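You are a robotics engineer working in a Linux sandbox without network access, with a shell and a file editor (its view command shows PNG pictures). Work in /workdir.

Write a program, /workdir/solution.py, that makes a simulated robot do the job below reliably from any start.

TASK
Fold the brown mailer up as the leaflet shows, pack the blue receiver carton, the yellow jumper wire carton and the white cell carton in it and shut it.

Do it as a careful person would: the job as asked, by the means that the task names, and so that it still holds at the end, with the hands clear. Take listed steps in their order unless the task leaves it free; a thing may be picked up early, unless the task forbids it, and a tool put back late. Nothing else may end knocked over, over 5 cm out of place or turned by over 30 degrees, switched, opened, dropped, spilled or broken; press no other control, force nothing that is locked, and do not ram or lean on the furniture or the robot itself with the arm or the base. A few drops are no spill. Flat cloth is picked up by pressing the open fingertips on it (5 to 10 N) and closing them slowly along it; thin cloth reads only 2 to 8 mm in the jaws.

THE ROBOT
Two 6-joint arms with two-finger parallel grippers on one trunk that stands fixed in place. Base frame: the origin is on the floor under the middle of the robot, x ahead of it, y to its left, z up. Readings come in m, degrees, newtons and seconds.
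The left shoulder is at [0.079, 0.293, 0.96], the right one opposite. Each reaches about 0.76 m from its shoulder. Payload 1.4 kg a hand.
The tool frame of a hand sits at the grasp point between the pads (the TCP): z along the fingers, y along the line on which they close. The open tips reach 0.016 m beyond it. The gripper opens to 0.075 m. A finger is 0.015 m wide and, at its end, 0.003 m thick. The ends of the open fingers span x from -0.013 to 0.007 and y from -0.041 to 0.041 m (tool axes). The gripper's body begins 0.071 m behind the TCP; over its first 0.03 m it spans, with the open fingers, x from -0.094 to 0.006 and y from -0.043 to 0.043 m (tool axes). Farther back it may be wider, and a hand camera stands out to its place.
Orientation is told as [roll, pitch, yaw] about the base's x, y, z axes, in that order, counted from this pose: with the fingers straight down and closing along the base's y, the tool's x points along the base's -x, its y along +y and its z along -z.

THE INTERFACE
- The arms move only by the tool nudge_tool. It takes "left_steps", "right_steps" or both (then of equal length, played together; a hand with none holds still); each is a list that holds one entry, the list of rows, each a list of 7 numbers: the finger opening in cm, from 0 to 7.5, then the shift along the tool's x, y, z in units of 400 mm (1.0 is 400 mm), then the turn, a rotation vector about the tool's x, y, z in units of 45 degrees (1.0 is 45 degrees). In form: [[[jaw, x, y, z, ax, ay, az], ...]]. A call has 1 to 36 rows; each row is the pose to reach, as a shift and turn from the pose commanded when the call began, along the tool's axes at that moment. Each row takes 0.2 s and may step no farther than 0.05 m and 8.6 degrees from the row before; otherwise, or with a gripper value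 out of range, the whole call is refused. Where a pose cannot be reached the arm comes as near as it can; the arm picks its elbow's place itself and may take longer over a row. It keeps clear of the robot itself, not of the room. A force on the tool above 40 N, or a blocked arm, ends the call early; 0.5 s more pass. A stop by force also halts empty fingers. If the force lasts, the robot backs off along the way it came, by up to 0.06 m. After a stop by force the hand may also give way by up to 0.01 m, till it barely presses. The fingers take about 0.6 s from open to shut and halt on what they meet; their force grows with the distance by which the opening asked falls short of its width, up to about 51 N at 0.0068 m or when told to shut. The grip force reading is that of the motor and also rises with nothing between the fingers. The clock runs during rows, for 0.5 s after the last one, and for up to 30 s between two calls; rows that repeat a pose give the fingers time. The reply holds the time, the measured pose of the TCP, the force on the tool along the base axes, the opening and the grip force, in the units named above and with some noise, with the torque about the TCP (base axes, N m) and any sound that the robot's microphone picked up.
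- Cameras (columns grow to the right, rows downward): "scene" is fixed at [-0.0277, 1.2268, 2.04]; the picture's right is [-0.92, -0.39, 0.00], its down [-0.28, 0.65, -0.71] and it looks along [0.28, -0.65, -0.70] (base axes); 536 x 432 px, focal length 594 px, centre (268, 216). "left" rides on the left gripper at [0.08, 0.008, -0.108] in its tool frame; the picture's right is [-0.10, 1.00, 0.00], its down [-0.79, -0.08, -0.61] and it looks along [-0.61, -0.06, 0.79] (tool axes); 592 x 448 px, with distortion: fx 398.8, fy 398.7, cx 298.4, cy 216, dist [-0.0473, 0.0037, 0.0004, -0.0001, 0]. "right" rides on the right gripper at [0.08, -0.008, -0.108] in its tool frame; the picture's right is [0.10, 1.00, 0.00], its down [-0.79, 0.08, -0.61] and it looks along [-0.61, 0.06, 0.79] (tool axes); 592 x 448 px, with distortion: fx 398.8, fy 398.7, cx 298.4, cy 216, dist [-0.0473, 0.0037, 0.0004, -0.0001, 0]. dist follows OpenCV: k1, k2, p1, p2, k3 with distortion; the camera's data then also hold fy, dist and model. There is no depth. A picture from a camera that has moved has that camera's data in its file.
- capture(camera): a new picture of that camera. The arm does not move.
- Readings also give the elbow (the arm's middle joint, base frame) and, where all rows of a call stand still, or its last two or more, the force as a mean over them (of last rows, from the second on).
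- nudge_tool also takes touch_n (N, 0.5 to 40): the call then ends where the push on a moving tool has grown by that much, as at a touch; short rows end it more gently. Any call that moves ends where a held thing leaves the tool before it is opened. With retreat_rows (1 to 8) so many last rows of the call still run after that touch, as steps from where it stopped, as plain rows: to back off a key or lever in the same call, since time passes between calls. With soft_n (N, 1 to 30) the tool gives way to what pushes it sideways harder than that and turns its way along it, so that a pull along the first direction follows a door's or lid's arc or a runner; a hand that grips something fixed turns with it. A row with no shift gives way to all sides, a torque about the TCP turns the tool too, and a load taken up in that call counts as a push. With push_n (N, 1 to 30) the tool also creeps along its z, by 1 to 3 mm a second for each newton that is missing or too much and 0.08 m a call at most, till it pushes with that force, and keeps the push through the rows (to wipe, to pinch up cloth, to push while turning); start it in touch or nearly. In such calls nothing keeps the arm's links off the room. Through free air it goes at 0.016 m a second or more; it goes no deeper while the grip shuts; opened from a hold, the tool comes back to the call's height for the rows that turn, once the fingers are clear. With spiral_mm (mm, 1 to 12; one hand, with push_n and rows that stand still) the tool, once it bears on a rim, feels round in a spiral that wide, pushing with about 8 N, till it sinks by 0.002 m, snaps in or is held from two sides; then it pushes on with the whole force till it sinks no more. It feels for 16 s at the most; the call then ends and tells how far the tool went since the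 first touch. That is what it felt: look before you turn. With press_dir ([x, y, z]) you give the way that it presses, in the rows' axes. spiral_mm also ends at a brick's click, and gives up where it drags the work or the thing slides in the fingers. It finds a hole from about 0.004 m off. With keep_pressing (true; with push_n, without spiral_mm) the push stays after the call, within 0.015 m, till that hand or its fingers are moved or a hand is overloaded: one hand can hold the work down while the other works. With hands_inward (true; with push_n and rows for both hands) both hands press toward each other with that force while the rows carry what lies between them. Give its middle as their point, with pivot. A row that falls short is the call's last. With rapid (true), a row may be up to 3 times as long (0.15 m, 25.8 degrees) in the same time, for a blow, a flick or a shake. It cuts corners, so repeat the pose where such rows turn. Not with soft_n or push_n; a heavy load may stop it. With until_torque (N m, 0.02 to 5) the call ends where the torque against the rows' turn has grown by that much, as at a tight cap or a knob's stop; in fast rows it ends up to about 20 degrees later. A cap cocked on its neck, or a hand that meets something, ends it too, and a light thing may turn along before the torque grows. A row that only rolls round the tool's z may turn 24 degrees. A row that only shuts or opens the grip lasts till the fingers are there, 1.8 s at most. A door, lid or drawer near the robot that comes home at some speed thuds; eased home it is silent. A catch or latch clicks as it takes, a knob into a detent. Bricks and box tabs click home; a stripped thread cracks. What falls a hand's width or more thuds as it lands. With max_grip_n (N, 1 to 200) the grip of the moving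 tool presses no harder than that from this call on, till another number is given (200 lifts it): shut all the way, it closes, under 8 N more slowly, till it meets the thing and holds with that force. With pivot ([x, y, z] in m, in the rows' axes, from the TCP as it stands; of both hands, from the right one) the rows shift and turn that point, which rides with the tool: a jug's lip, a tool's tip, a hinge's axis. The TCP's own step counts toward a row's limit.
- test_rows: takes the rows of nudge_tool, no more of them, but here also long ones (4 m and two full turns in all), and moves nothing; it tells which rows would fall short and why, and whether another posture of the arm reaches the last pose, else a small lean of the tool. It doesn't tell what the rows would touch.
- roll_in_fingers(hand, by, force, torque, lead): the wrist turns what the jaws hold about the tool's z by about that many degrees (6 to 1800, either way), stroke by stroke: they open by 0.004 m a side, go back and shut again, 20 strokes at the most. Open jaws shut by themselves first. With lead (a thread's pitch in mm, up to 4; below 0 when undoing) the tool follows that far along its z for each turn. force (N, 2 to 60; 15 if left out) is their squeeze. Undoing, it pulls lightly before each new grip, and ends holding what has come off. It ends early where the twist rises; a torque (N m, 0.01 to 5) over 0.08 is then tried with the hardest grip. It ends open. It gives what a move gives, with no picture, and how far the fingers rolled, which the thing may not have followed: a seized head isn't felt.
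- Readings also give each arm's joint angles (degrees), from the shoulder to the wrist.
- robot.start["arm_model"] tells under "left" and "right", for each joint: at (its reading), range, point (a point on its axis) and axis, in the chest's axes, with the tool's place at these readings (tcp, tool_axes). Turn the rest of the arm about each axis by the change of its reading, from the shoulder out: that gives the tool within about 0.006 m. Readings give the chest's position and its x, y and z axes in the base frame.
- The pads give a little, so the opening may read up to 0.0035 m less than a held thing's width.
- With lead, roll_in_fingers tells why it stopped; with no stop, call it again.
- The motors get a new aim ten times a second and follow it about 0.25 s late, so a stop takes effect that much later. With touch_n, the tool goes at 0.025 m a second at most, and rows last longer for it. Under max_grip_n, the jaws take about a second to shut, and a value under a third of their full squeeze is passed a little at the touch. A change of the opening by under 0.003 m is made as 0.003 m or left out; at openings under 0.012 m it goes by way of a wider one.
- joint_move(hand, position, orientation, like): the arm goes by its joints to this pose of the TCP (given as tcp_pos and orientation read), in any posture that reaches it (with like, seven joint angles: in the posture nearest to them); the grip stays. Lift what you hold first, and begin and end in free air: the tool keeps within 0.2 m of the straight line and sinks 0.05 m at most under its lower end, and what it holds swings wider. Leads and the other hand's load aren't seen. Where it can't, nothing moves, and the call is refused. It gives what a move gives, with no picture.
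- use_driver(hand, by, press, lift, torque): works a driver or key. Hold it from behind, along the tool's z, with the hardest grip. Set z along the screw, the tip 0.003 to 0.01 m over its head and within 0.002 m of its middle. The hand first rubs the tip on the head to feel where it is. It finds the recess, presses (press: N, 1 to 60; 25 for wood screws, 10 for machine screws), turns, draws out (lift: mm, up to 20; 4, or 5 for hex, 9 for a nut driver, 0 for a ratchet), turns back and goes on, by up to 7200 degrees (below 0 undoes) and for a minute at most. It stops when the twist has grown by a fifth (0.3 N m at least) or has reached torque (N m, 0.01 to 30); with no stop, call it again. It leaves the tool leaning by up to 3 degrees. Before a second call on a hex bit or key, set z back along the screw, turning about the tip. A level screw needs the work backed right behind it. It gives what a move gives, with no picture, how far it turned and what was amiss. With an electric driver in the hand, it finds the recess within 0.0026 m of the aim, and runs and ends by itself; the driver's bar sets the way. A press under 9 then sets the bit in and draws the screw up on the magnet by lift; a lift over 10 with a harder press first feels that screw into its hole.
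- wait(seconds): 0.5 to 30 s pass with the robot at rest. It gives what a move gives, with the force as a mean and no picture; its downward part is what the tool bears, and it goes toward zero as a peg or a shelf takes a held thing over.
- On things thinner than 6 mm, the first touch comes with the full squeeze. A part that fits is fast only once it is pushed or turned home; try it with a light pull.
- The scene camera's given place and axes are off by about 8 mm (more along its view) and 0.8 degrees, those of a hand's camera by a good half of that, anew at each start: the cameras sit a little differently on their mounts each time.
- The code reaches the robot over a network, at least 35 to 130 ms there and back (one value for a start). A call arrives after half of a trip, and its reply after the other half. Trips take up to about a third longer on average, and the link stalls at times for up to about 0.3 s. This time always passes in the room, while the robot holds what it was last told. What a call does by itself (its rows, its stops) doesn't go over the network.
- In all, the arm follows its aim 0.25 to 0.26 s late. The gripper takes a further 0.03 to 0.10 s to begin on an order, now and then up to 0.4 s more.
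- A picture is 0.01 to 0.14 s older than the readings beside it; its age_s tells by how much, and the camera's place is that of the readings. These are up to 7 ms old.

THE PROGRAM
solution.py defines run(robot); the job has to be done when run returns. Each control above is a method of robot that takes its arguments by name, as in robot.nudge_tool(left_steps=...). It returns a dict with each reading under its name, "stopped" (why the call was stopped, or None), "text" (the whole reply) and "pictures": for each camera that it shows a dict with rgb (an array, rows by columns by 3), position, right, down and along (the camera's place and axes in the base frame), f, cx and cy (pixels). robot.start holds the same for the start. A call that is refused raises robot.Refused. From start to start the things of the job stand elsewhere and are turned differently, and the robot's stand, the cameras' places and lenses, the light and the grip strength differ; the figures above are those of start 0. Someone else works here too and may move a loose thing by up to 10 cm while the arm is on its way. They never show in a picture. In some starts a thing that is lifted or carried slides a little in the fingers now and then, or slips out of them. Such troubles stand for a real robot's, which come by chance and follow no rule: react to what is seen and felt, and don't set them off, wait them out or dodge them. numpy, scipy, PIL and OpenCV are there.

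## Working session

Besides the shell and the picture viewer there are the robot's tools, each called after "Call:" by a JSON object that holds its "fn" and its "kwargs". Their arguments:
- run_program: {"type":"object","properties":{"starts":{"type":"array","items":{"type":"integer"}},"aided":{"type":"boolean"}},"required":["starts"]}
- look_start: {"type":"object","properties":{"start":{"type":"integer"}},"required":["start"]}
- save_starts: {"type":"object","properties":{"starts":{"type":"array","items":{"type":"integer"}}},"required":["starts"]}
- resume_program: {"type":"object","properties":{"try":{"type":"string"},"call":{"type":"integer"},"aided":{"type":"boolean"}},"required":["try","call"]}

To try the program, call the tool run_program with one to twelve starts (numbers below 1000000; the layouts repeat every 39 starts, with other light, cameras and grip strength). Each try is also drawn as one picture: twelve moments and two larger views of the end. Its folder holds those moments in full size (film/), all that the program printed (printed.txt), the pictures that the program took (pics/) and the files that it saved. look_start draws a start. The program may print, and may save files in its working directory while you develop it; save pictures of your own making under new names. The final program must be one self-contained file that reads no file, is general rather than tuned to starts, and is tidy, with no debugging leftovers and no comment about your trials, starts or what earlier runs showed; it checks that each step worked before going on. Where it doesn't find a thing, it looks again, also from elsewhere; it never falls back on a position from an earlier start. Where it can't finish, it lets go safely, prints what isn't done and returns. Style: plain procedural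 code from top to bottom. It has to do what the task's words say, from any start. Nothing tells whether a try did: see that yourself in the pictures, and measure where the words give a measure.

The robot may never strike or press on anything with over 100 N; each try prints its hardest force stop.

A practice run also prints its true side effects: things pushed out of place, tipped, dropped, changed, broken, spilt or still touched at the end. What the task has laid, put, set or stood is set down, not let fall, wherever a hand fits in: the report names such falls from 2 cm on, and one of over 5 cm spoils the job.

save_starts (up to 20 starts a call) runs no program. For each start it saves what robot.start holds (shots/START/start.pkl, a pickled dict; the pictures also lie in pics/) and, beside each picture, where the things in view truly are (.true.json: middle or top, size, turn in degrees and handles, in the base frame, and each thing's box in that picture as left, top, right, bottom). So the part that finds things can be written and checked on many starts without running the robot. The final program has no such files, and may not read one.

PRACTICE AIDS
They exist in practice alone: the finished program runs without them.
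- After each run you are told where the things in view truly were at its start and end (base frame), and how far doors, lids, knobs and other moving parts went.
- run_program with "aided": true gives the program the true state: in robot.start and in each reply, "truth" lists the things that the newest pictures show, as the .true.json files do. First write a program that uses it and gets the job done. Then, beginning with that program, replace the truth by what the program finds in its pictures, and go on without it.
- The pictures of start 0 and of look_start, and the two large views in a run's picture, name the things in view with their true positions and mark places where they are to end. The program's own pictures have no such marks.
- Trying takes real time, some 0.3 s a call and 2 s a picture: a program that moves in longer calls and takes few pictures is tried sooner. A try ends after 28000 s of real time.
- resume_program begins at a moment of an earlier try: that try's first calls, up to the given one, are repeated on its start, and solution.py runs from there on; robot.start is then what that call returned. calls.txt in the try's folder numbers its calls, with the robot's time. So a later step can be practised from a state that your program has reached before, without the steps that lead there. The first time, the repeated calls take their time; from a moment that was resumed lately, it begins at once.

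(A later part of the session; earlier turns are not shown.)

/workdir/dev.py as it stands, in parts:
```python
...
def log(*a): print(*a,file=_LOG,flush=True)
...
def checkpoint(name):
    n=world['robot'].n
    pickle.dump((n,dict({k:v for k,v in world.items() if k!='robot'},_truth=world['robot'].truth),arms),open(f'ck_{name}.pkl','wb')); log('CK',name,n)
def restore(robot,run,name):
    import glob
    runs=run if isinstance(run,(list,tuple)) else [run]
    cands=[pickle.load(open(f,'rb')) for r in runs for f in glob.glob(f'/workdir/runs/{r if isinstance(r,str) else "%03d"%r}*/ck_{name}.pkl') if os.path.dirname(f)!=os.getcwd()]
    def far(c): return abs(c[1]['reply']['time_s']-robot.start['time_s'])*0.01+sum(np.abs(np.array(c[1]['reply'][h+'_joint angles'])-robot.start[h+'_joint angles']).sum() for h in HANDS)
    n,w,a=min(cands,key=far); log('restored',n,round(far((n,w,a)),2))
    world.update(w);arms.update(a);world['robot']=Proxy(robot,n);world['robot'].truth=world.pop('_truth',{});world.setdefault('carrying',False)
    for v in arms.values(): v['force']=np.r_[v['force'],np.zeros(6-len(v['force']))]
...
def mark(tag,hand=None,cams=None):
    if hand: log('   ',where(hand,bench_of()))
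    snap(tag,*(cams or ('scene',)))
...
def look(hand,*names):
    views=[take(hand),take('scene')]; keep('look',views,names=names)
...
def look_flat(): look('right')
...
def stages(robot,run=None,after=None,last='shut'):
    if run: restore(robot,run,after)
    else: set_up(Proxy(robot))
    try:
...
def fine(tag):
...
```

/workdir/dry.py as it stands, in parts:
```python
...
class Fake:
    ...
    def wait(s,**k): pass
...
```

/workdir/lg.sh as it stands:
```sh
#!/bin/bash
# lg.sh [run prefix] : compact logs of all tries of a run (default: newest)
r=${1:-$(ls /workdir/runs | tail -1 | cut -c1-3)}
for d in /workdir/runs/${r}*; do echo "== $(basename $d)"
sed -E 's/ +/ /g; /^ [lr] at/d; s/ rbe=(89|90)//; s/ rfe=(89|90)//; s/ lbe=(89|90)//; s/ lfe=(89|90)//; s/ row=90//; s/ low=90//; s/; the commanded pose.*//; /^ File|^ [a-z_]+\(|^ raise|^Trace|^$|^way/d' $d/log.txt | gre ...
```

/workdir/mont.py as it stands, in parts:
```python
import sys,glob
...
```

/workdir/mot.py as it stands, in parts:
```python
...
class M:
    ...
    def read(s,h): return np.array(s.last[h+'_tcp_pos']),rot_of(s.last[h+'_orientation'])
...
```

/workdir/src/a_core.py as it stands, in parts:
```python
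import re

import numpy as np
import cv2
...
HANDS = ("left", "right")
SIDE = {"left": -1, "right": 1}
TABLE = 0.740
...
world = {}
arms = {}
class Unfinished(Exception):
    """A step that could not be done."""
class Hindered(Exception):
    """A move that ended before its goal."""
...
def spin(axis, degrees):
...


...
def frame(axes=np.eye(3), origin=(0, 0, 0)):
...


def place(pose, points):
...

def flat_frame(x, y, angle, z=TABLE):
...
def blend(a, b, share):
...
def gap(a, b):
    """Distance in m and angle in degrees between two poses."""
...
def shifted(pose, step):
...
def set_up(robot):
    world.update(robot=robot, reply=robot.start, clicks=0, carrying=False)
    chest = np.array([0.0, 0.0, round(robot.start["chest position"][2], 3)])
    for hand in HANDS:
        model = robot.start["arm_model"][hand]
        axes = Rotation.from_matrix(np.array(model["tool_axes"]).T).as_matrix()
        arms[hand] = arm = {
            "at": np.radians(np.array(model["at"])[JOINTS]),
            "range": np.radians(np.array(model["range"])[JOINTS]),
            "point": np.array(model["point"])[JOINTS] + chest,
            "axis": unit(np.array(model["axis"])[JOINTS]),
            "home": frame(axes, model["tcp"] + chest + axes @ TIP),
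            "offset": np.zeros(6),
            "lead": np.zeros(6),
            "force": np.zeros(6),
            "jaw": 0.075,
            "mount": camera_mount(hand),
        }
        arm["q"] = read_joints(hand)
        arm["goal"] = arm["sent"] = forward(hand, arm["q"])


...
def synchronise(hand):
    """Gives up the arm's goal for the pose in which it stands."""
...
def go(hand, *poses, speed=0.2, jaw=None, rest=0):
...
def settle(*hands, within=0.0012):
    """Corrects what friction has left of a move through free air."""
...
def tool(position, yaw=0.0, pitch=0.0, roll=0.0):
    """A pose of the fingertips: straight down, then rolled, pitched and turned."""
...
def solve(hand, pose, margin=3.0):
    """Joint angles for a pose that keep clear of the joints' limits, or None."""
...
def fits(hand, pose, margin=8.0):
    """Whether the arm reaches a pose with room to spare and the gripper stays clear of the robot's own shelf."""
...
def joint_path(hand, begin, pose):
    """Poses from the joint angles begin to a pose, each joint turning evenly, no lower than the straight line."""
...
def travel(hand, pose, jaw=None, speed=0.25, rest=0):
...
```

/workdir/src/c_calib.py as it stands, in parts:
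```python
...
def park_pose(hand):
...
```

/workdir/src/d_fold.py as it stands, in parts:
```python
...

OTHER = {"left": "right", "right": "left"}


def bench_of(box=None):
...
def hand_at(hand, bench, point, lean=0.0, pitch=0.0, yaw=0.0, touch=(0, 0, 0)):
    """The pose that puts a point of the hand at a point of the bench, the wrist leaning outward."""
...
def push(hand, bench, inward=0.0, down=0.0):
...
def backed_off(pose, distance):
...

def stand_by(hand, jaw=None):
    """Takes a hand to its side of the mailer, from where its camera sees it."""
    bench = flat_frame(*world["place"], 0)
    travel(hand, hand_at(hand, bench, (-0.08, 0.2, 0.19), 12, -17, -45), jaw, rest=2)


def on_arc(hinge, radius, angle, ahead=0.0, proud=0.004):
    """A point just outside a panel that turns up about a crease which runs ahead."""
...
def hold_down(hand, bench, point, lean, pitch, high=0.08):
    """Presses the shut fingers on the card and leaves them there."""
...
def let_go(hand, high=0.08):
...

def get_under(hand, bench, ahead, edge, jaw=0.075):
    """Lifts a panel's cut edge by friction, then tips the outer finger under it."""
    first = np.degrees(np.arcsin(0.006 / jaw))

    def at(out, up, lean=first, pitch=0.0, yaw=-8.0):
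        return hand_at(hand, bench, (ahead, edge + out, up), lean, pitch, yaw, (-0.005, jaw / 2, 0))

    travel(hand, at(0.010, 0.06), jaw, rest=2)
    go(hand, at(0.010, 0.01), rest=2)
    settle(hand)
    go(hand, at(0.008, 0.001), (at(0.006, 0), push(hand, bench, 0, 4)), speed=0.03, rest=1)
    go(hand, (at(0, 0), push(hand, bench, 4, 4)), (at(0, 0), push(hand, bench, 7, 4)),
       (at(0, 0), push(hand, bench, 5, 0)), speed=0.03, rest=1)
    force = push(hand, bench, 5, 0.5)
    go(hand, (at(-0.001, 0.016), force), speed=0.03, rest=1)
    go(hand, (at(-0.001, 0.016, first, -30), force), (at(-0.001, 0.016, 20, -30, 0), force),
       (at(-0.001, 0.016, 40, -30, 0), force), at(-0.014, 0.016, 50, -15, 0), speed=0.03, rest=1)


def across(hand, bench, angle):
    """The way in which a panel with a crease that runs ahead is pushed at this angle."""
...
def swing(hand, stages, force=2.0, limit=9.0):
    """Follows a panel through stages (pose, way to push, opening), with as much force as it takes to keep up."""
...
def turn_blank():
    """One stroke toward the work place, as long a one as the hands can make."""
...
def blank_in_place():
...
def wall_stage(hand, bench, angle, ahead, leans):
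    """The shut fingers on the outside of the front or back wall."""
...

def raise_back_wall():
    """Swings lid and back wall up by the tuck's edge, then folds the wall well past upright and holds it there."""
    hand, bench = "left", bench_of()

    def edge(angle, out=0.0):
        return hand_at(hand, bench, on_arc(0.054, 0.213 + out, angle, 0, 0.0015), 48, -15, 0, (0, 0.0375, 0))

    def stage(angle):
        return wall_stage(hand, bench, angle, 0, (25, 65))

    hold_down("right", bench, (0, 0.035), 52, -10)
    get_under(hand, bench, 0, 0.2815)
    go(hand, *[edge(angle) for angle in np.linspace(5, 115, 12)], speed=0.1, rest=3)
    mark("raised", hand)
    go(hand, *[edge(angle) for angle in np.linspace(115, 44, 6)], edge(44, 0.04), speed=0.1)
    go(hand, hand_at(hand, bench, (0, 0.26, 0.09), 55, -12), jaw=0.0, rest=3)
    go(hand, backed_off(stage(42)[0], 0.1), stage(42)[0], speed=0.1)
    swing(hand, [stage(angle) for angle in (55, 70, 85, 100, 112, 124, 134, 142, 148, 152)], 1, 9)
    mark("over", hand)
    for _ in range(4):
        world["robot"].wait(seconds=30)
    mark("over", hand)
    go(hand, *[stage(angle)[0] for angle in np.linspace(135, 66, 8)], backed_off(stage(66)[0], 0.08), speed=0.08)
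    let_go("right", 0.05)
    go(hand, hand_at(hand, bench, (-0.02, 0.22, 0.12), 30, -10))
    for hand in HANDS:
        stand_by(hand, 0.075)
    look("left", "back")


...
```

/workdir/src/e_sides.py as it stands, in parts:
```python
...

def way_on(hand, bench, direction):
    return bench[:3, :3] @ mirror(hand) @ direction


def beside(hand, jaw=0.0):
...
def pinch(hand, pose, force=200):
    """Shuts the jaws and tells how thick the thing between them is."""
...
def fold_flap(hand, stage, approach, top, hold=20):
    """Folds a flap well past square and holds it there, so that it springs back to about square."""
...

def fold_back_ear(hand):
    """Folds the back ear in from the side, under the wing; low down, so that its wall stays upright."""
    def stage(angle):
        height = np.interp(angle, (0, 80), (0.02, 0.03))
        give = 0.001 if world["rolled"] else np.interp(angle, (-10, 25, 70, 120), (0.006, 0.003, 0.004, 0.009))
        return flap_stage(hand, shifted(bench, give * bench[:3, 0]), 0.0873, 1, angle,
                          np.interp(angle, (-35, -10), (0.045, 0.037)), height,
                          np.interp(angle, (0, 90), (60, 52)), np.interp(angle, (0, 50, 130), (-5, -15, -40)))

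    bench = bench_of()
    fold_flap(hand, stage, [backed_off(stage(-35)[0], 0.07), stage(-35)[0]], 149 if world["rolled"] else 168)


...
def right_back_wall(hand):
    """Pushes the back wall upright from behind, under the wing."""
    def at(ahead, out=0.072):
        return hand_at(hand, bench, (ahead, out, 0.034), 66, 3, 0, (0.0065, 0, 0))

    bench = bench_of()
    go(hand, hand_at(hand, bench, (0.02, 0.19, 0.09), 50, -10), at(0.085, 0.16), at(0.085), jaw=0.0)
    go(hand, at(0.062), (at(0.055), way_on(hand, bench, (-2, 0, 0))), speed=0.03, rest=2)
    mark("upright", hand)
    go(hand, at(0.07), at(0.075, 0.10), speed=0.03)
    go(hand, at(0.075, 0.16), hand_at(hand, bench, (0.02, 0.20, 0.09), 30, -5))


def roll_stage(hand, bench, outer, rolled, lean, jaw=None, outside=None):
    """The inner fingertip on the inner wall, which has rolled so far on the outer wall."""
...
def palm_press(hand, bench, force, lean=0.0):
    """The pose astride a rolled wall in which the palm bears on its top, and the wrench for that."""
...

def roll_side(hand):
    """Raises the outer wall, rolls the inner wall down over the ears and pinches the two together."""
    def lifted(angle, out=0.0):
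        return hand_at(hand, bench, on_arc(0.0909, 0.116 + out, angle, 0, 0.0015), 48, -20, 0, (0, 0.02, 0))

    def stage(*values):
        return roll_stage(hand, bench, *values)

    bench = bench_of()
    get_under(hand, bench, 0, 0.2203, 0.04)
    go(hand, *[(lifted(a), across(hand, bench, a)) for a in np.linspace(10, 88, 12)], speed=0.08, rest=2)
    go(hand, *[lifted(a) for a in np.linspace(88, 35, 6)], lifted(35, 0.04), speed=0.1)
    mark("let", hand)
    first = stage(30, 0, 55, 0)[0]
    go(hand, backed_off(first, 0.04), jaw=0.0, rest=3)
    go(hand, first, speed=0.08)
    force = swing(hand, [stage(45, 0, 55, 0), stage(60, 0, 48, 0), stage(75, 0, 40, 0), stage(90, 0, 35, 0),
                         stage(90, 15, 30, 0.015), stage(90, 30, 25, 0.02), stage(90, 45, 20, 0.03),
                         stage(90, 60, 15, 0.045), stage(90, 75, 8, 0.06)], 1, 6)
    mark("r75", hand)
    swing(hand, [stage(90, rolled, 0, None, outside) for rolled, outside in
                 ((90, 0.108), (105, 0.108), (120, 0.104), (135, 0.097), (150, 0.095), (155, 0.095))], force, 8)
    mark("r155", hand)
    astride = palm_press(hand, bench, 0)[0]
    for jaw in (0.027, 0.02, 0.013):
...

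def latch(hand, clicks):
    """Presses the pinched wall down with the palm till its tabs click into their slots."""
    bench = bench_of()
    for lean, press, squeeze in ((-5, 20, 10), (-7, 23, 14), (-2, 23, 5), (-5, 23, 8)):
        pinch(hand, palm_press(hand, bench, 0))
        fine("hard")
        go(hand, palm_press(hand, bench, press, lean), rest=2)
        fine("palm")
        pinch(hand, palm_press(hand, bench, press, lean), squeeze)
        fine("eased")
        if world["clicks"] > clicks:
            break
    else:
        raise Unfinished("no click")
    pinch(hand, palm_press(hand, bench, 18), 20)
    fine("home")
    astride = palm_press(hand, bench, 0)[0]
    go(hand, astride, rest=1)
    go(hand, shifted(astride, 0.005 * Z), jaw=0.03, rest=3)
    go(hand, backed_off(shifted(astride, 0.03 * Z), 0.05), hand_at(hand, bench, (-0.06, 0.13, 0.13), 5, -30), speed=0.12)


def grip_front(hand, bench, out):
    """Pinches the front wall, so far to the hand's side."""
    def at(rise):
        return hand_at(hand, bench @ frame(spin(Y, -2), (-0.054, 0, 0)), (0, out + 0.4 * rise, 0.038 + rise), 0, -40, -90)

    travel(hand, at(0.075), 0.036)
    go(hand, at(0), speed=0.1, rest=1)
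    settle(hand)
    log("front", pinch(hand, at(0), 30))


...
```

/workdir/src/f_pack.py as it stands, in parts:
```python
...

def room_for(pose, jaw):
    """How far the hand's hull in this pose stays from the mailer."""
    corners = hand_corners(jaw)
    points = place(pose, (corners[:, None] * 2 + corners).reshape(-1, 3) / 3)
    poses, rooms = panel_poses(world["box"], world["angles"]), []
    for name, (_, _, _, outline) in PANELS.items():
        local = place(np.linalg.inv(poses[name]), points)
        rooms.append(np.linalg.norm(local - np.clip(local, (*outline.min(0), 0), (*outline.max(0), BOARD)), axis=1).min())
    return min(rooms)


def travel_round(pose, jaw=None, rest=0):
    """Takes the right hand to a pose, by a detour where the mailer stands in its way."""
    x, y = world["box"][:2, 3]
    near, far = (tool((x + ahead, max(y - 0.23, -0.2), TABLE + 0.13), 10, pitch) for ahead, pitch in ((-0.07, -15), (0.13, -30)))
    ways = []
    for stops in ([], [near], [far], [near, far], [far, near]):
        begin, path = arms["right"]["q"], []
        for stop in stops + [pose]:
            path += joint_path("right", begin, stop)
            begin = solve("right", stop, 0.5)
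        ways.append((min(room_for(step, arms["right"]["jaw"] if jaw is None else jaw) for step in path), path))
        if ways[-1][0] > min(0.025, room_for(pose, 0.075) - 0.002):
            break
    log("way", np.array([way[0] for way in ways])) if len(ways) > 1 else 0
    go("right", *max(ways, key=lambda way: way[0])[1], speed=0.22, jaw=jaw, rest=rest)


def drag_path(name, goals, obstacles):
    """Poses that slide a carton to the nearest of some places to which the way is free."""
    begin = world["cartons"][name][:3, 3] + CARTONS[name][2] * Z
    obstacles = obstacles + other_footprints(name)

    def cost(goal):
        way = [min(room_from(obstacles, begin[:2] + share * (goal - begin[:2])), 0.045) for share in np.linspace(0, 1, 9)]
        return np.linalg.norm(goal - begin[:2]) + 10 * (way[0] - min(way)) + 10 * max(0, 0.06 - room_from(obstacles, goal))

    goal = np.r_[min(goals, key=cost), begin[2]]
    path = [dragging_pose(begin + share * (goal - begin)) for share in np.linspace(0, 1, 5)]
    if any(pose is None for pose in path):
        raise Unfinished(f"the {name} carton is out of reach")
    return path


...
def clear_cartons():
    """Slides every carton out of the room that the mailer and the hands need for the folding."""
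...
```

Call:
{"fn": "resume_program", "kwargs": {"try": "085_start4", "call": 259, "aided": true}}

```text
start 4: the program ran to its end; ended at 702 s after 29 calls; force stops 0; side effects: spares box front is still touched; spares box right inner is still touched; picture: runs/089_start4/film.png
truly, at the start (base frame, m): brown mailer middle [0.445, 0.165, 0.741], turned -142.0 degrees; blue receiver carton middle [0.335, -0.152, 0.748], turned -153.0 degrees; brown mailer inside top [0.448, 0.161, 0.743], turned -142.0 degrees; yellow jumper wire carton middle [0.429, -0.136, 0.748], turned 48.0 degrees; white cell carton middle [0.553, -0.133, 0.749], turned 88.0 degrees; brown mailer right front ear middle [0.306, 0.163, 0.741], turned to -0.0 degrees (shut 90.0, open 0.0); brown mailer right outer wall middle [0.348, 0.09, 0.741], turned to -0.0 degrees (shut 90.0, open 0.0); brown mailer right wall top middle [0.321, 0.068, 0.741], turned to -0.0 degrees (shut 90.0, open 0.0); brown mailer right inner wall middle [0.294, 0.047, 0.741], turned to -0.0 degrees (shut 90.0, open 0.0); brown mailer front wall middle [0.393, 0.232, 0.741], turned to 0.0 degrees (shut 90.0, open 0.0); brown mailer right back ear middle [0.409, 0.03, 0.741], turned to 0.0 degrees (shut 90.0, open 0.0); brown mailer right lid wing middle [0.468, -0.033, 0.741], turned to 0.0 degrees (shut 90.0, open 0.0); brown mailer back wall middle [0.498, 0.097, 0.741], turned to -0.0 degrees (shut 90.0, open 0.0); brown mailer left front ear middle [0.482, 0.299, 0.741], turned to -0.0 degrees (shut 90.0, open 0.0); brown mailer left outer wall middle [0.542, 0.239, 0.741], turned to -0.0 degrees (shut 90.0, open 0.0); brown mailer lid middle [0.549, 0.03, 0.741], turned to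 -0.0 degrees (shut 90.0, open 0.0)
truly, at the end (base frame, m): brown mailer middle [0.432, 0.157, 0.742], turned -90.0 degrees; blue receiver carton middle [0.335, -0.152, 0.748], turned -153.0 degrees; brown mailer inside top [0.436, 0.157, 0.743], turned -90.0 degrees; yellow jumper wire carton middle [0.429, -0.136, 0.748], turned 48.0 degrees; white cell carton middle [0.553, -0.133, 0.749], turned 88.0 degrees; brown mailer right inner wall middle [0.432, -0.032, 0.761], turned to 4.2 degrees (shut 90.0, open 0.0); brown mailer left front ear middle [0.377, 0.268, 0.772], turned to -0.9 degrees (shut 90.0, open 0.0); brown mailer right wall top middle [0.432, 0.0, 0.751], turned to 4.7 degrees (shut 90.0, open 0.0); brown mailer front wall middle [0.377, 0.157, 0.773], turned to 87.4 degrees (shut 90.0, open 0.0); brown mailer left outer wall middle [0.432, 0.28, 0.742], turned to 0.7 degrees (shut 90.0, open 0.0); brown mailer right outer wall middle [0.432, 0.035, 0.746], turned to 8.1 degrees (shut 90.0, open 0.0); brown mailer left wall top middle [0.433, 0.314, 0.742], turned to 0.2 degrees (shut 90.0, open 0.0); brown mailer right front ear middle [0.401, 0.069, 0.773], turned to 87.8 degrees (shut 90.0, open 0.0); brown mailer left back ear middle [0.493, 0.268, 0.771], turned to -10.9 degrees (shut 90.0, open 0.0); brown mailer right back ear middle [0.464, 0.071, 0.773], turned to 93.3 degrees (shut 90.0, open 0.0); brown mailer back wall middle [0.488, 0.157, 0.773], turned to 86.8 degrees (shut 90.0, open 0.0)
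truly, parts that move: brown mailer right front ear turns from 90 (shut) to 0 (open) degrees: -0 at the start, -0 to 87.9 on the way, 87.8 at the end; brown mailer right outer wall turns from 90 (shut) to 0 (open) degrees: -0 at the start, -0 to 8.1 on the way, 8.1 at the end; brown mailer right wall top turns from 90 (shut) to 0 (open) degrees: -0 at the start, -0.1 to 4.8 on the way, 4.7 at the end; brown mailer right inner wall turns from 90 (shut) to 0 (open) degrees: -0 at the start, -0 to 4.3 on the way, 4.2 at the end; brown mailer front wall turns from 90 (shut) to 0 (open) degrees: 0 at the start, 0 to 88.4 on the way, 87.4 at the end; brown mailer right back ear turns from 90 (shut) to 0 (open) degrees: 0 at the start, 0 to 93.4 on the way, 93.3 at the end; brown mailer right lid wing turns from 90 (shut) to 0 (open) degrees: 0 at the start, -1.4 to 0 on the way, -1.4 at the end; brown mailer back wall turns from 90 (shut) to 0 (open) degrees: -0 at the start, -0 to 92.5 on the way, 86.8 at the end
```

```bash
cd /workdir && ./lg.sh
```

```text
== 089_start4
restored 259 0.2
upright bw=92 fw=88 lbe=-11 lfe=-1 low=1 rbe=93 rfe=88 rlwg=-1 | [0.431, 0.157, 0.742] -91.0 t1
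above 0.3 -0.1 -0.0 [ 5.1 229.7 9.7] [ 3.4 229.6 10. ] [9.0, 5.0, -1.8]
down 0.3 -0.1 -0.0 [ 3.2 225.6 -0.9] [ 3.3 225.4 0. ] [-4.6, -4.4, 6.1]
in 0.7 -0.1 -0.0 [ 1.2 219.2 0.9] [ 1.7 219.7 0. ] [-7.8, -11.0, 0.4]
up 2.7 1.9 1.6 [ 2. 219.3 10.6] [ 1.7 218.7 16. ] [1.5, -5.6, -4.6]
tip 2.7 3.8 3.5 [ 1.7 218.6 13.3] [ 1.2 218.9 16. ] [7.1, -1.8, -2.7]
tip 3.4 3.9 3.5 [ 2.2 218.7 14.2] [ 0.6 219.1 16. ] [6.2, -1.5, -2.5]
tip 6.0 4.2 3.8 [ -1.5 215.6 15.7] [ 0.6 219.1 16. ] [0.8, -3.8, 4.3]
tip 8.0 4.7 4.2 [ 3. 209.2 15.1] [ -0.7 206.3 16. ] [-5.0, -1.4, 2.6]
u bw=87 fw=87 lbe=-11 lfe=-1 low=1 rbe=93 rfe=88 riw=4 row=8 rwt=5 | [0.432, 0.157, 0.742] -90.0 t0
```

```bash
cd /workdir && ls runs/087*/s*_look_[lr].png | tr '\n' ' '; python3 mont.py 3 1.0 $(ls runs/087*/s*_look_[lr].png | head -9)
```

```text
runs/087_start18/s001_look_r.png runs/087_start18/s003_look_r.png runs/087_start18/s005_look_r.png runs/087_start18/s010_look_r.png runs/087_start18/s011_look_l.png runs/087_start18/s013_look_l.png runs/087_start18/s015_look_l.png runs/087_start18/s019_look_l.png runs/087_start18/s020_look_l.png runs/087_start18/s032_look_l.png runs/087_start18/s033_look_r.png runs/087_start18/s035_look_r.png runs/087_start18/s036_look_r.png runs/087_start18/s037_look_l.png runs/087_start18/s039_look_l.png runs/087_start18/s040_look_l.png runs/087_start18/s041_look_r.png runs/087_start18/s043_look_r.png runs/087_start18/s044_look_r.png runs/087_start18/s045_look_l.png runs/087_start18/s051_look_l.png 
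```

View /workdir/v/a.png

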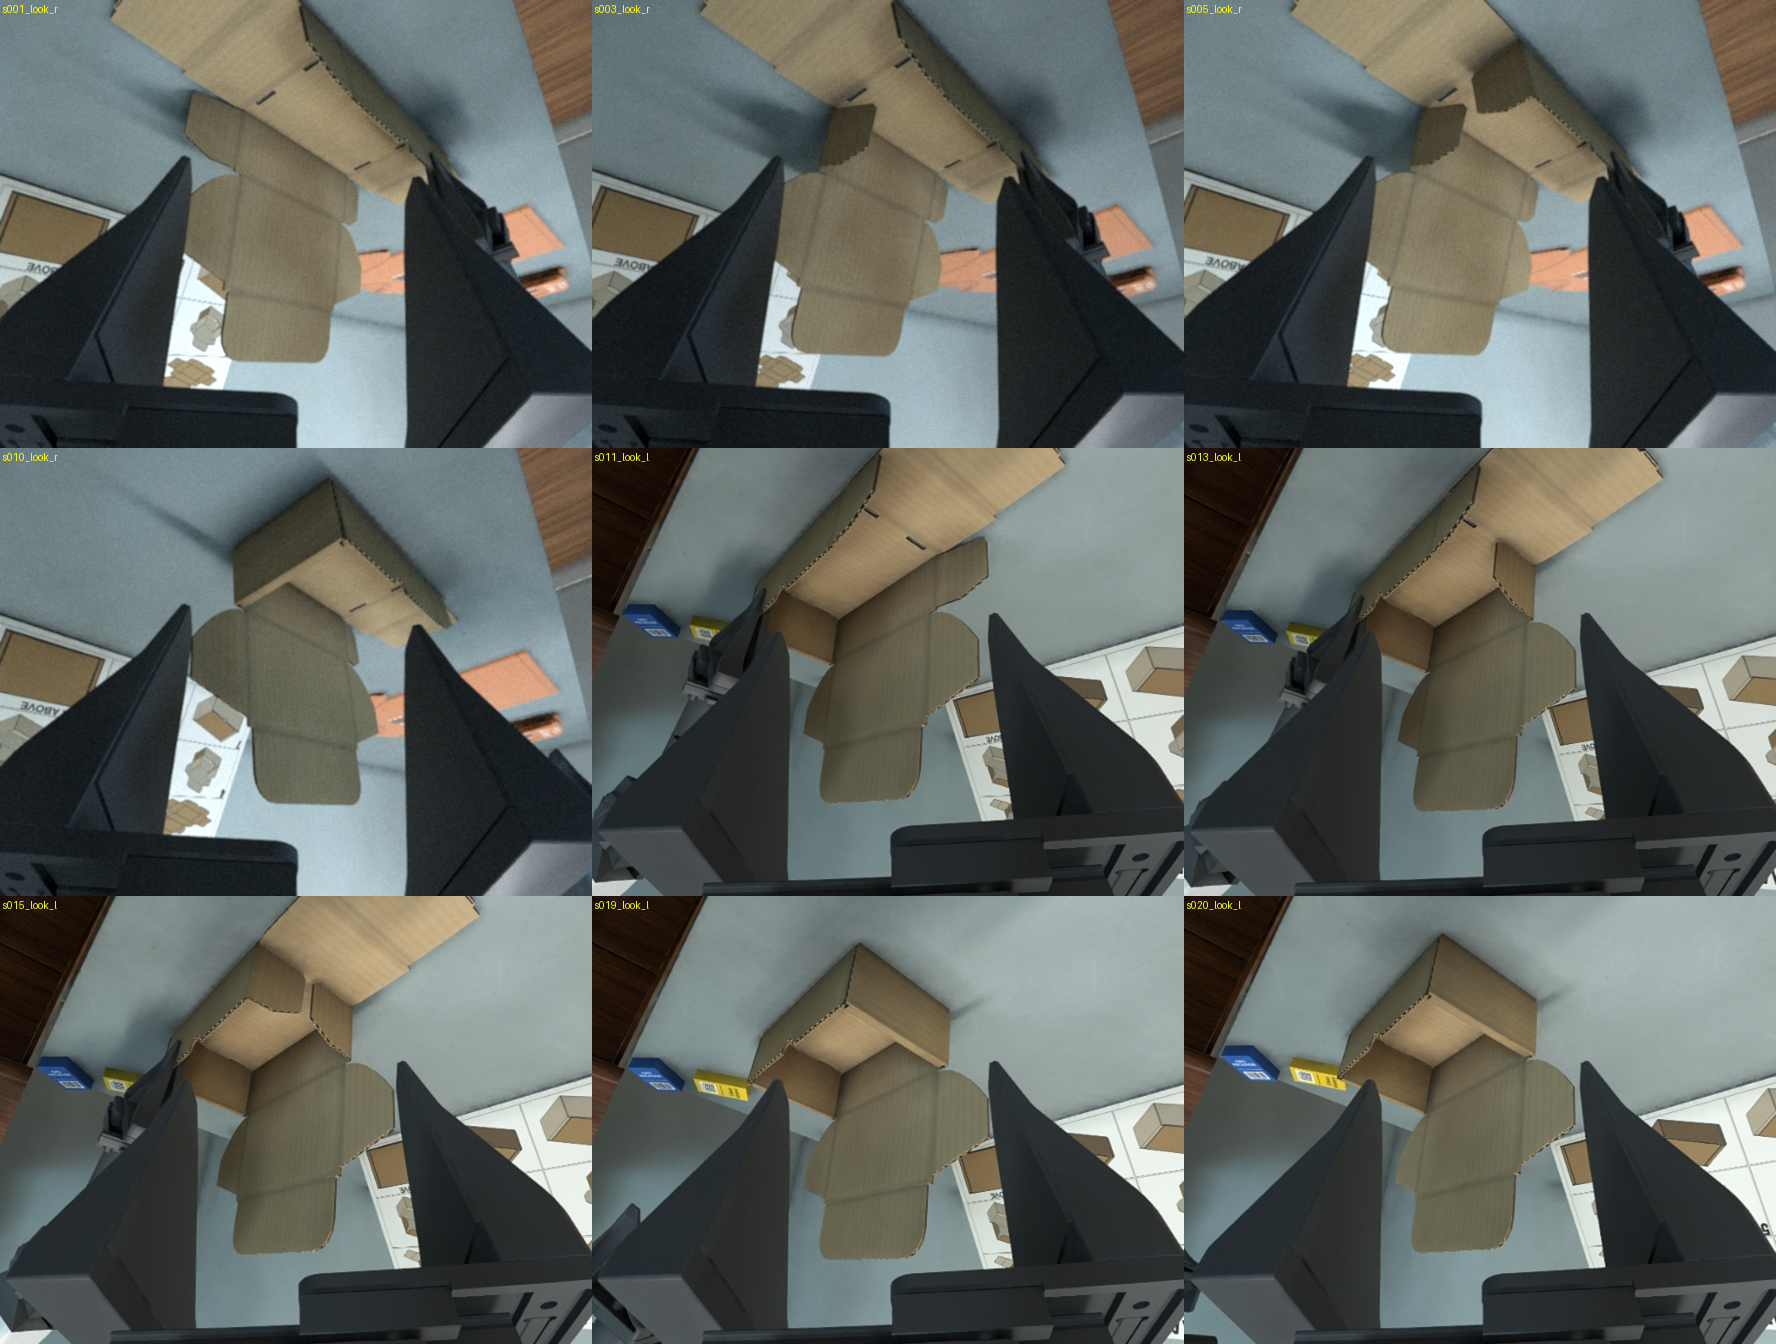

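```bash
cd /workdir
cp -r src src_bak_2030 && python3 - <<'E'
import re
def sub(f,a,b,n=1):
    s=open(f).read(); assert a in s,(f,a); open(f,'w').write(s.replace(a,b) if n==0 else s.replace(a,b,n))
d='src/d_fold.py'; e='src/e_sides.py'; p='src/f_pack.py'; g='src/g_lid.py'; h='src/h_main.py'
sub('src/a_core.py','clicks=0, carrying=False)','clicks=0, carrying=False, holder=None)')
sub(d,'OTHER = {"left": "right", "right": "left"}','OTHER = {"left": "right", "right": "left"}\nSIGN = {"left": "-", "right": "+"}')
sub(d,'''def stand_by(hand, jaw=None):
    """Takes a hand to its side of the mailer, from where its camera sees it."""
    bench = flat_frame(*world["place"], 0)
    travel(hand, hand_at(hand, bench, (-0.08, 0.2, 0.19), 12, -17, -45), jaw, rest=2)
''','''def stand_by(*hands):
    """Takes hands to their sides of the mailer, from where their cameras see it."""
    for hand in hands:
        pose = hand_at(hand, flat_frame(*world["place"], 0), (-0.08, 0.2, 0.19), 12, -17, -45)
        if gap(arms[hand]["goal"], pose)[0] > 1e-4:
            travel(hand, pose, None if hand == "right" and world["carrying"] else 0.075, rest=2)


def withdraw():
    """Takes both hands off the work, the way their fingers point."""
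    for hand in HANDS:
        synchronise(hand)
        pose, width = arms[hand]["goal"], world["reply"][hand + "_grip_width"]
        if pose[2, 3] < TABLE + 0.17 or room_for(pose, width) < 0.03:
            with suppress(Hindered):
                if not (hand == "right" and world["carrying"]):
                    go(hand, pose, jaw=min(0.075, width + 0.025 * (width > 0.001)), rest=2)
                go(hand, backed_off(shifted(pose, 0.01 * Z), 0.07), speed=0.08)
    world["holder"] = None


def angle_of(panel):
    return world["angles"].get(panel, 0.0)


def work(hand, step, panels, least, tries=3):
    """Does a step and looks at the panels that it moves, until the first of them is folded far enough."""
    for _ in range(tries):
        if angle_of(panels[0]) >= least:
            return
        try:
            step(hand)
            stand_by(hand)
        except Hindered as trouble:
            log("HINDERED", step.__name__, trouble)
            withdraw()
            stand_by(*HANDS)
        look(hand, *panels)
    if angle_of(panels[0]) < least:
        raise Unfinished(f"the panel '{panels[0]}' doesn't stay folded")
''')
sub('src/a_core.py','import re\n','import re\nfrom contextlib import suppress\n')
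sub(d,'''    go(hand, (at(0, 0), push(hand, bench, 4, 4)), (at(0, 0), push(hand, bench, 7, 4)),
       (at(0, 0), push(hand, bench, 5, 0)), speed=0.03, rest=1)
    force = push(hand, bench, 5, 0.5)
    go(hand, (at(-0.001, 0.016), force), speed=0.03, rest=1)
    go(hand, (at(-0.001, 0.016, first, -30), force), (at(-0.001, 0.016, 20, -30, 0), force),
       (at(-0.001, 0.016, 40, -30, 0), force), at(-0.014, 0.016, 50, -15, 0), speed=0.03, rest=1)
''','''    force = push(hand, bench, squeeze, 0)
    go(hand, (at(0, 0), push(hand, bench, 4, 4)), (at(0, 0), push(hand, bench, 7, 4)), (at(0, 0), force), speed=0.03, rest=1)
    go(hand, (at(-0.001, 0.018), force), speed=0.03, rest=1)
    go(hand, (at(-0.001, 0.018, first, -30), force), (at(-0.001, 0.018, 20, -30, 0), force),
       (at(-0.001, 0.018, 40, -30, 0), 0.7 * force), at(-0.014, 0.016, 50, -15, 0), speed=0.03, rest=1)
''')
sub(d,'def get_under(hand, bench, ahead, edge, jaw=0.075):','def get_under(hand, bench, edge, jaw, squeeze):')
sub(d,'return hand_at(hand, bench, (ahead, edge + out, up), lean, pitch, yaw, (-0.005','return hand_at(hand, bench, (0, edge + out, up), lean, pitch, yaw, (-0.005')
sub(d,'''    for hand in HANDS:
        stand_by(hand, 0.075)
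    look_flat()
''','''    stand_by(*HANDS)
    look_flat()
''')
s=open(d).read()
s=s[:s.index('def raise_back_wall')]+'''def place_blank():
    """Makes room for the folding and brings the flat blank to the work place."""
    for _ in range(9):
        if blank_in_place():
            return
        try:
            clear_cartons()
            turn_blank()
        except Hindered as trouble:
            log("HINDERED place", trouble)
            withdraw()
            stand_by(*HANDS)
            look_flat()
    raise Unfinished("the blank can't be slid to the work place")


def raise_back_wall(hand):
    """Swings lid and back wall up by the tuck's edge, then folds the wall well past upright and holds it there."""
    def edge(angle, out=0.0):
        return hand_at(hand, bench, on_arc(0.054, 0.213 + out, angle, 0, 0.0015), 48, -15, 0, (0, 0.0375, 0))

    def stage(angle):
        return wall_stage(hand, bench, angle, 0, (25, 65))

    if angle_of("back") < 6:
        place_blank()
    bench, begin = bench_of(), max(5.0, angle_of("back") - 6)
    hold_down("right", bench, (0, 0.035), 52, -10)
    if angle_of("back") < 6:
        get_under(hand, bench, 0.2815, 0.075, 5.5)
    else:
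        travel(hand, edge(begin, 0.05))
    go(hand, *[edge(angle) for angle in np.linspace(begin, 115, 12)], speed=0.1, rest=3)
    mark("raised", hand)
    go(hand, *[edge(angle) for angle in np.linspace(115, 44, 6)], edge(44, 0.04), speed=0.1)
    stand_by(hand)
    look(hand, "back")
    if angle_of("back") > 44:
        travel(hand, hand_at(hand, bench, (0, 0.28, 0.1), 55, -12), 0.0)
        go(hand, backed_off(stage(42)[0], 0.1), stage(42)[0], speed=0.1)
        swing(hand, [stage(angle) for angle in (55, 70, 85, 100, 112, 124, 134, 142, 148, 152)], 1, 9)
        mark("over", hand)
        for _ in range(4):
            world["robot"].wait(seconds=30)
        go(hand, *[stage(angle)[0] for angle in np.linspace(135, 66, 8)], backed_off(stage(66)[0], 0.08), speed=0.08)
        go(hand, hand_at(hand, bench, (-0.02, 0.22, 0.12), 30, -10))
    let_go("right", 0.05)
    stand_by("right")


def raise_front_wall(hand):
    """Tips the blank by its lid to get the fingers under the front wall, and folds that like the back wall."""
    def lid(angle, radius=0.195):
        return hand_at("left", bench, on_arc(0.054, radius, angle, 0, -0.004), 0, -10)

    def stage(angle):
        return wall_stage(hand, bench, angle, 0.04, (55, 62))

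    def low(out, up):
        return hand_at(hand, bench, (0.04, out, up), 62, -10)

    bench = bench_of()
    travel(hand, low(0.15, 0.06), 0.0)
    travel("left", hand_at("left", bench, (0, 0.17, 0.27), 10, -20), 0.0)
    go("left", lid(96, 0.26), lid(96))
    go("left", *[lid(angle) for angle in np.linspace(96, 52, 10)], speed=0.08, rest=2)
    mark("tipped", "left")
    go(hand, low(0.13, 0.012), low(0.102, 0.005), rest=1)
    settle(hand)
    go("left", *[lid(angle) for angle in np.linspace(52, 100, 10)], speed=0.08, rest=2)
    hold_down("left", bench, (-0.025, 0.012), 2, -26)
    swing(hand, [stage(angle) for angle in np.arange(15, 146, 10)], 4)
    mark("over", hand)
    world["robot"].wait(seconds=25)
    go(hand, *[stage(angle)[0] for angle in np.linspace(140, 66, 8)], backed_off(stage(66)[0], 0.05), speed=0.06)
    stand_by(hand)
    let_go("left", 0.11)
    go("left", shifted(arms["left"]["goal"], -0.07 * X))
'''
open(d,'w').write(s)
E
grep -n "stand_by" src/*.py | head -40
```

```text
src/d_fold.py:34:def stand_by(*hands):
src/d_fold.py:66:            stand_by(hand)
src/d_fold.py:70:            stand_by(*HANDS)
src/d_fold.py:196:    stand_by(*HANDS)
src/d_fold.py:221:            stand_by(*HANDS)
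src/d_fold.py:245:    stand_by(hand)
src/d_fold.py:257:    stand_by("right")
src/d_fold.py:285:    stand_by(hand)
src/e_sides.py:178:    stand_by(hand, 0.075)
src/e_sides.py:183:    stand_by(hand, 0.075)
src/e_sides.py:187:    stand_by(hand, 0.075)
src/e_sides.py:190:    stand_by(hand, 0.075)
src/e_sides.py:202:    stand_by(hand, 0.075)
src/g_lid.py:29:    stand_by(hand, 0.075)
src/g_lid.py:50:    stand_by("right", 0.075)
src/g_lid.py:63:    stand_by(hand, 0.075)
src/g_lid.py:118:    stand_by(hand, 0.075)
src/h_main.py:29:        stand_by(hand, 0.075)
```

```bash
cd /workdir && python3 - <<'E'
import re
def sub(f,a,b,n=1):
    s=open(f).read(); assert a in s,(f,a); open(f,'w').write(s.replace(a,b) if n==0 else s.replace(a,b,n))
def cut(f,a,b):
    s=open(f).read(); i=s.index(a); j=s.index(b,i) if b else len(s); open(f,'w').write(s[:i]+s[j:]); return s[i:j]
d='src/d_fold.py'; e='src/e_sides.py'; p='src/f_pack.py'; g='src/g_lid.py'; h='src/h_main.py'
sub(d,'''    stand_by(hand)
    look(hand, "back")
    if angle_of("back") > 44:
        travel(hand, hand_at(hand, bench, (0, 0.28, 0.1), 55, -12), 0.0)
        go(hand, backed_off(stage(42)[0], 0.1), stage(42)[0], speed=0.1)
        swing(hand, [stage(angle) for angle in (55, 70, 85, 100, 112, 124, 134, 142, 148, 152)], 1, 9)
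        mark("over", hand)
        for _ in range(4):
            world["robot"].wait(seconds=30)
        go(hand, *[stage(angle)[0] for angle in np.linspace(135, 66, 8)], backed_off(stage(66)[0], 0.08), speed=0.08)
        go(hand, hand_at(hand, bench, (-0.02, 0.22, 0.12), 30, -10))
    let_go("right", 0.05)
''','''    go(hand, hand_at(hand, bench, (0, 0.26, 0.09), 55, -12), jaw=0.0, rest=3)
    go(hand, backed_off(stage(42)[0], 0.1), stage(42)[0], speed=0.1)
    swing(hand, [stage(angle) for angle in (55, 70, 85, 100, 112, 124, 134, 142, 148, 152)], 1, 9)
    mark("over", hand)
    for _ in range(4):
        world["robot"].wait(seconds=30)
    go(hand, *[stage(angle)[0] for angle in np.linspace(135, 66, 8)], backed_off(stage(66)[0], 0.08), speed=0.08)
    world["angles"]["back"] = 80.0
    let_go("right", 0.05)
    go(hand, hand_at(hand, bench, (-0.02, 0.22, 0.12), 30, -10))
''')
sub(d,'''    stand_by(hand)
    let_go("left", 0.11)
    go("left", shifted(arms["left"]["goal"], -0.07 * X))
''','''    world["angles"]["front"] = 83.0
    stand_by(hand)
    let_go("left", 0.11)
''')
sub(d,'''    travel("left", hand_at("left", bench, (0, 0.17, 0.27), 10, -20), 0.0)''','''    travel_round("left", hand_at("left", bench, (0, 0.17, 0.27), 10, -20), 0.0)''')
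sub(d,'''            travel(hand, pose, None if hand''','''            travel_round(hand, pose, None if hand''')
room=cut(p,'def room_for','def travel_round'); cut(p,'def travel_round','def drag_path')
sub(d,'def stand_by(',room+'''def travel_round(hand, pose, jaw=None, rest=0):
    """Takes a hand to a pose, by a detour where the mailer stands in its way."""
    begin, opening = arms[hand]["goal"], arms[hand]["jaw"] if jaw is None else jaw
    x, y = world["box"][:2, 3]
    side = np.clip(y - SIDE[hand] * 0.23, -0.2, 0.4)
    near, far = (tool((x + ahead, side, TABLE + 0.13), 10 * SIDE[hand], pitch) for ahead, pitch in ((-0.07, -15), (0.13, -30)))
    over = [shifted(stop, max(0, TABLE + 0.27 - stop[2, 3]) * Z) for stop in (begin, pose)]
    enough, ways = min(0.025, room_for(pose, 0.075) - 0.002, room_for(begin, opening) - 0.002), []
    for stops in ([], [near], [far], [near, far], [far, near], over):
        if all(fits(hand, stop, 1) for stop in stops):
            q, path = arms[hand]["q"], []
            for stop in stops + [pose]:
                path += joint_path(hand, q, stop)
                q = solve(hand, stop, 0.5)
            ways.append((min(room_for(step, opening) for step in path), path))
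            if ways[-1][0] > enough:
                break
    log("way", hand, np.array([way[0] for way in ways])) if len(ways) > 1 else 0
    go(hand, *max(ways, key=lambda way: way[0])[1], speed=0.22, jaw=jaw, rest=rest)


def stand_by(''')
s=open(p).read(); s=re.sub(r'travel_round\((?!")','travel_round("right", ',s); open(p,'w').write(s)
s=open('dev.py').read(); s=re.sub(r'travel_round\((?!")','travel_round("right", ',s); open('dev.py','w').write(s)

# ---- sides
sub(e,'''def fold_back_ear(hand):
    """Folds the back ear in from the side, under the wing; low down, so that its wall stays upright."""
''','''def fold_back_ear(hand):
    """Folds the back ear in from the side, under the wing."""
''')
sub(e,'''    bench = bench_of()
    fold_flap(hand, stage, [backed_off(stage(-35)[0], 0.07), stage(-35)[0]], 149 if world["rolled"] else 168)
''','''    bench = held_for(hand)
    beside(hand)
    fold_flap(hand, stage, [backed_off(stage(-35)[0], 0.07), stage(-35)[0]], 149 if world["rolled"] else 168)
    world["angles"]["back ear" + SIGN[hand]] = 92.0
''')
sub(e,'''    bench = bench_of()
    travel(hand, hand_at(hand, bench, (-0.05, 0.17, 0.12), 30, -25), 0.0)
    fold_flap(hand, stage, [shifted(stage(-20)[0], 0.045 * Z), stage(-20)[0]], 147)
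''','''    bench = held_for(hand)
    travel(hand, hand_at(hand, bench, (-0.05, 0.17, 0.12), 30, -25), 0.0)
    fold_flap(hand, stage, [shifted(stage(-20)[0], 0.045 * Z), stage(-20)[0]], 147)
    world["angles"]["front ear" + SIGN[hand]] = 90.0
''')
sub(e,'''    bench = bench_of()
    go(hand, hand_at(hand, bench, (0.02, 0.19, 0.09), 50, -10)''','''    bench = held_for(hand)
    beside(hand)
    go(hand, hand_at(hand, bench, (0.02, 0.19, 0.09), 50, -10)''')
sub(e,'''    go(hand, at(0.075, 0.16), hand_at(hand, bench, (0.02, 0.20, 0.09), 30, -5))
''','''    go(hand, at(0.075, 0.16), hand_at(hand, bench, (0.02, 0.20, 0.09), 30, -5))
    world["angles"]["back"] = 87.0
''')
cut(e,'def roll_side','    force = swing(hand, [stage(45')
sub(e,'    force = swing(hand, [stage(45','''def lift_side(hand):
    """Swings a side wall up by its cut edge."""
    def lifted(angle, out=0.0):
        return hand_at(hand, bench, on_arc(0.0909, 0.116 + out, angle, 0, 0.0015), 48, -20, 0, (0, 0.02, 0))

    bench, begin = held_for(hand), angle_of("outer" + SIGN[hand])
    if begin < 10:
        get_under(hand, bench, 0.2203, 0.04, 7)
    else:
        travel(hand, lifted(10, 0.05), 0.04)
    go(hand, *[(lifted(a), across(hand, bench, a)) for a in np.linspace(10, 88, 12)], speed=0.08, rest=2)
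    go(hand, *[lifted(a) for a in np.linspace(88, 35, 6)], lifted(35, 0.04), speed=0.1)
    world["angles"]["outer" + SIGN[hand]] = 60.0


def roll_side(hand):
    """Rolls the inner wall down over the ears and pinches the two walls together."""
    def stage(*values):
        return roll_stage(hand, bench, *values)

    bench = held_for(hand)
    first = stage(30, 0, 55, 0)[0]
    travel(hand, shifted(backed_off(first, 0.06), 0.02 * Z), 0.0)
    go(hand, backed_off(first, 0.04), rest=1)
    go(hand, first, speed=0.08)
    force = swing(hand, [stage(45''')
sub(e,'''def latch(hand, clicks):
    """Presses the pinched wall down with the palm till its tabs click into their slots."""
    bench = bench_of()
''','''def latch(hand):
    """Rolls a side wall and presses it down with the palm till its tabs click into their slots."""
    clicks = world["clicks"]
    roll_side(hand)
    checkpoint("astride" + SIGN[hand])
    free_front()
    bench = bench_of()
''')
sub(e,'''        if world["clicks"] > clicks:
            break
    else:
        raise Unfinished("no click")
    pinch(hand, palm_press(hand, bench, 18), 20)
    fine("home")
''','''        if world["clicks"] > clicks:
            pinch(hand, palm_press(hand, bench, 18), 20)
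            fine("home")
            world["rolled"].append(hand)
            world["angles"].update({name + SIGN[hand]: angle for name, angle in ROLLED.items()}, front=89.0, back=89.0)
            break
''')
sub(e,'def way_on(','ROLLED = {"front ear": 89.5, "back ear": 89.5, "outer": 89.6, "top": 84.0, "inner": 96.0}\n\n\ndef way_on(')
cut(e,'def grip_front',None)
open(e,'a').write('''def grip_front(hand, out):
    """Pinches the front wall, so far to the hand's side."""
    def at(rise):
        wall = world["box"] @ frame(spin(Z, 90)) @ frame(spin(Y, -2), (-0.054, 0, 0))
        return hand_at(hand, wall, (0, out + 0.4 * rise, 0.038 + rise), 0, -40, -90)

    travel(hand, at(0.075), 0.036)
    go(hand, at(0), speed=0.1, rest=1)
    settle(hand)
    world["holder"] = hand
    if not 0.0012 < pinch(hand, at(0), 30) < 0.006:
        raise Hindered("the front wall isn't between the fingers")


def hold_front(hand, x, y, out=0.044):
    """Takes the mailer by its front wall to a place, with its lid ahead, and holds it down there."""
    box, target = world["box"], flat_frame(x, y, -np.pi / 2)
    grip_front(hand, out)
    grip = np.linalg.inv(box) @ arms[hand]["goal"]
    shares = np.linspace(0, 1, 3 + int(gap(box, target)[1] / 10))
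    path = [frame(blend(box, target, share)[:3, :3], blend(box, target, share ** 2)[:3, 3]) for share in shares]
    go(hand, *[shifted(stop @ grip, 0.004 * Z) for stop in path], speed=0.06, rest=1)
    settle(hand)
    go(hand, target @ grip, (target @ grip, -8 * Z), speed=0.03, rest=2)
    world.update(box=target, place=np.array([x, y]))


def free_front():
    hand, world["holder"] = world["holder"], None
    if hand:
        pose = arms[hand]["goal"]
        go(hand, pose, rest=1)
        go(hand, pose, jaw=0.036, rest=2)
        go(hand, backed_off(shifted(pose, 0.03 * Z), 0.07), speed=0.12)
        stand_by(hand)


def stands_at(x, y, within, degrees):
    distance, angle = gap(world["box"], flat_frame(x, y, -np.pi / 2))
    return distance < within and angle < degrees


def held_for(hand):
    """Has the other hand hold the mailer where this hand's work is within reach; gives the bench frame."""
    x, y, out = HOLDS[hand][len(world["rolled"]) == 2]
    for _ in range(4):
        if world["holder"] == OTHER[hand] and stands_at(x, y, 0.02, 7):
            return bench_of()
        if world["holder"]:
            free_front()
            look(hand)
        if gap(world["box"], flat_frame(x, y, -np.pi / 2))[1] > 30:
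            travel_round("right", park_pose("right"))
            hold_front("left", x, y, 0.01)
            free_front()
            look("left")
        hold_front(OTHER[hand], x, y, out)
        stand_by(hand)
        look(hand)
    raise Hindered("the mailer can't be brought to the work place")


def fold_side(hand):
    sign = SIGN[hand]
    work(hand, fold_back_ear, ("back ear" + sign, "back"), 68)
    work(hand, fold_front_ear, ("front ear" + sign, "back ear" + sign, "back"), 68)
    checkpoint("ears" + sign)
    work(hand, right_back_wall, ("back",), 84)
    work(hand, lift_side, ("outer" + sign,), 35)
    checkpoint("lifted" + sign)
    work(hand, latch, ("inner" + sign, "top" + sign, "outer" + sign), 75)
    if hand not in world["rolled"]:
        raise Unfinished(f"the tabs of the {hand} wall haven't clicked in")
''')
sub(e,'ROLLED = {','HOLDS = {"right": ((0.435, 0.155, 0.066), (0.44, 0.15, 0.044)), "left": ((0.42, 0.10, 0.044), (0.44, 0.15, 0.044))}\nROLLED = {')
E
sed -n '/^def latch/,/^def grip_front/p' src/e_sides.py
```

```text
def latch(hand):
    """Rolls a side wall and presses it down with the palm till its tabs click into their slots."""
    clicks = world["clicks"]
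    roll_side(hand)
    checkpoint("astride" + SIGN[hand])
    free_front()
    bench = bench_of()
    for lean, press, squeeze in ((-5, 20, 10), (-7, 23, 14), (-2, 23, 5), (-5, 23, 8)):
        pinch(hand, palm_press(hand, bench, 0))
        fine("hard")
        go(hand, palm_press(hand, bench, press, lean), rest=2)
        fine("palm")
        pinch(hand, palm_press(hand, bench, press, lean), squeeze)
        fine("eased")
        if world["clicks"] > clicks:
            pinch(hand, palm_press(hand, bench, 18), 20)
            fine("home")
            world["rolled"].append(hand)
            world["angles"].update({name + SIGN[hand]: angle for name, angle in ROLLED.items()}, front=89.0, back=89.0)
            break
    astride = palm_press(hand, bench, 0)[0]
    go(hand, astride, rest=1)
    go(hand, shifted(astride, 0.005 * Z), jaw=0.03, rest=3)
    go(hand, backed_off(shifted(astride, 0.03 * Z), 0.05), hand_at(hand, bench, (-0.06, 0.13, 0.13), 5, -30), speed=0.12)


def grip_front(hand, out):
```

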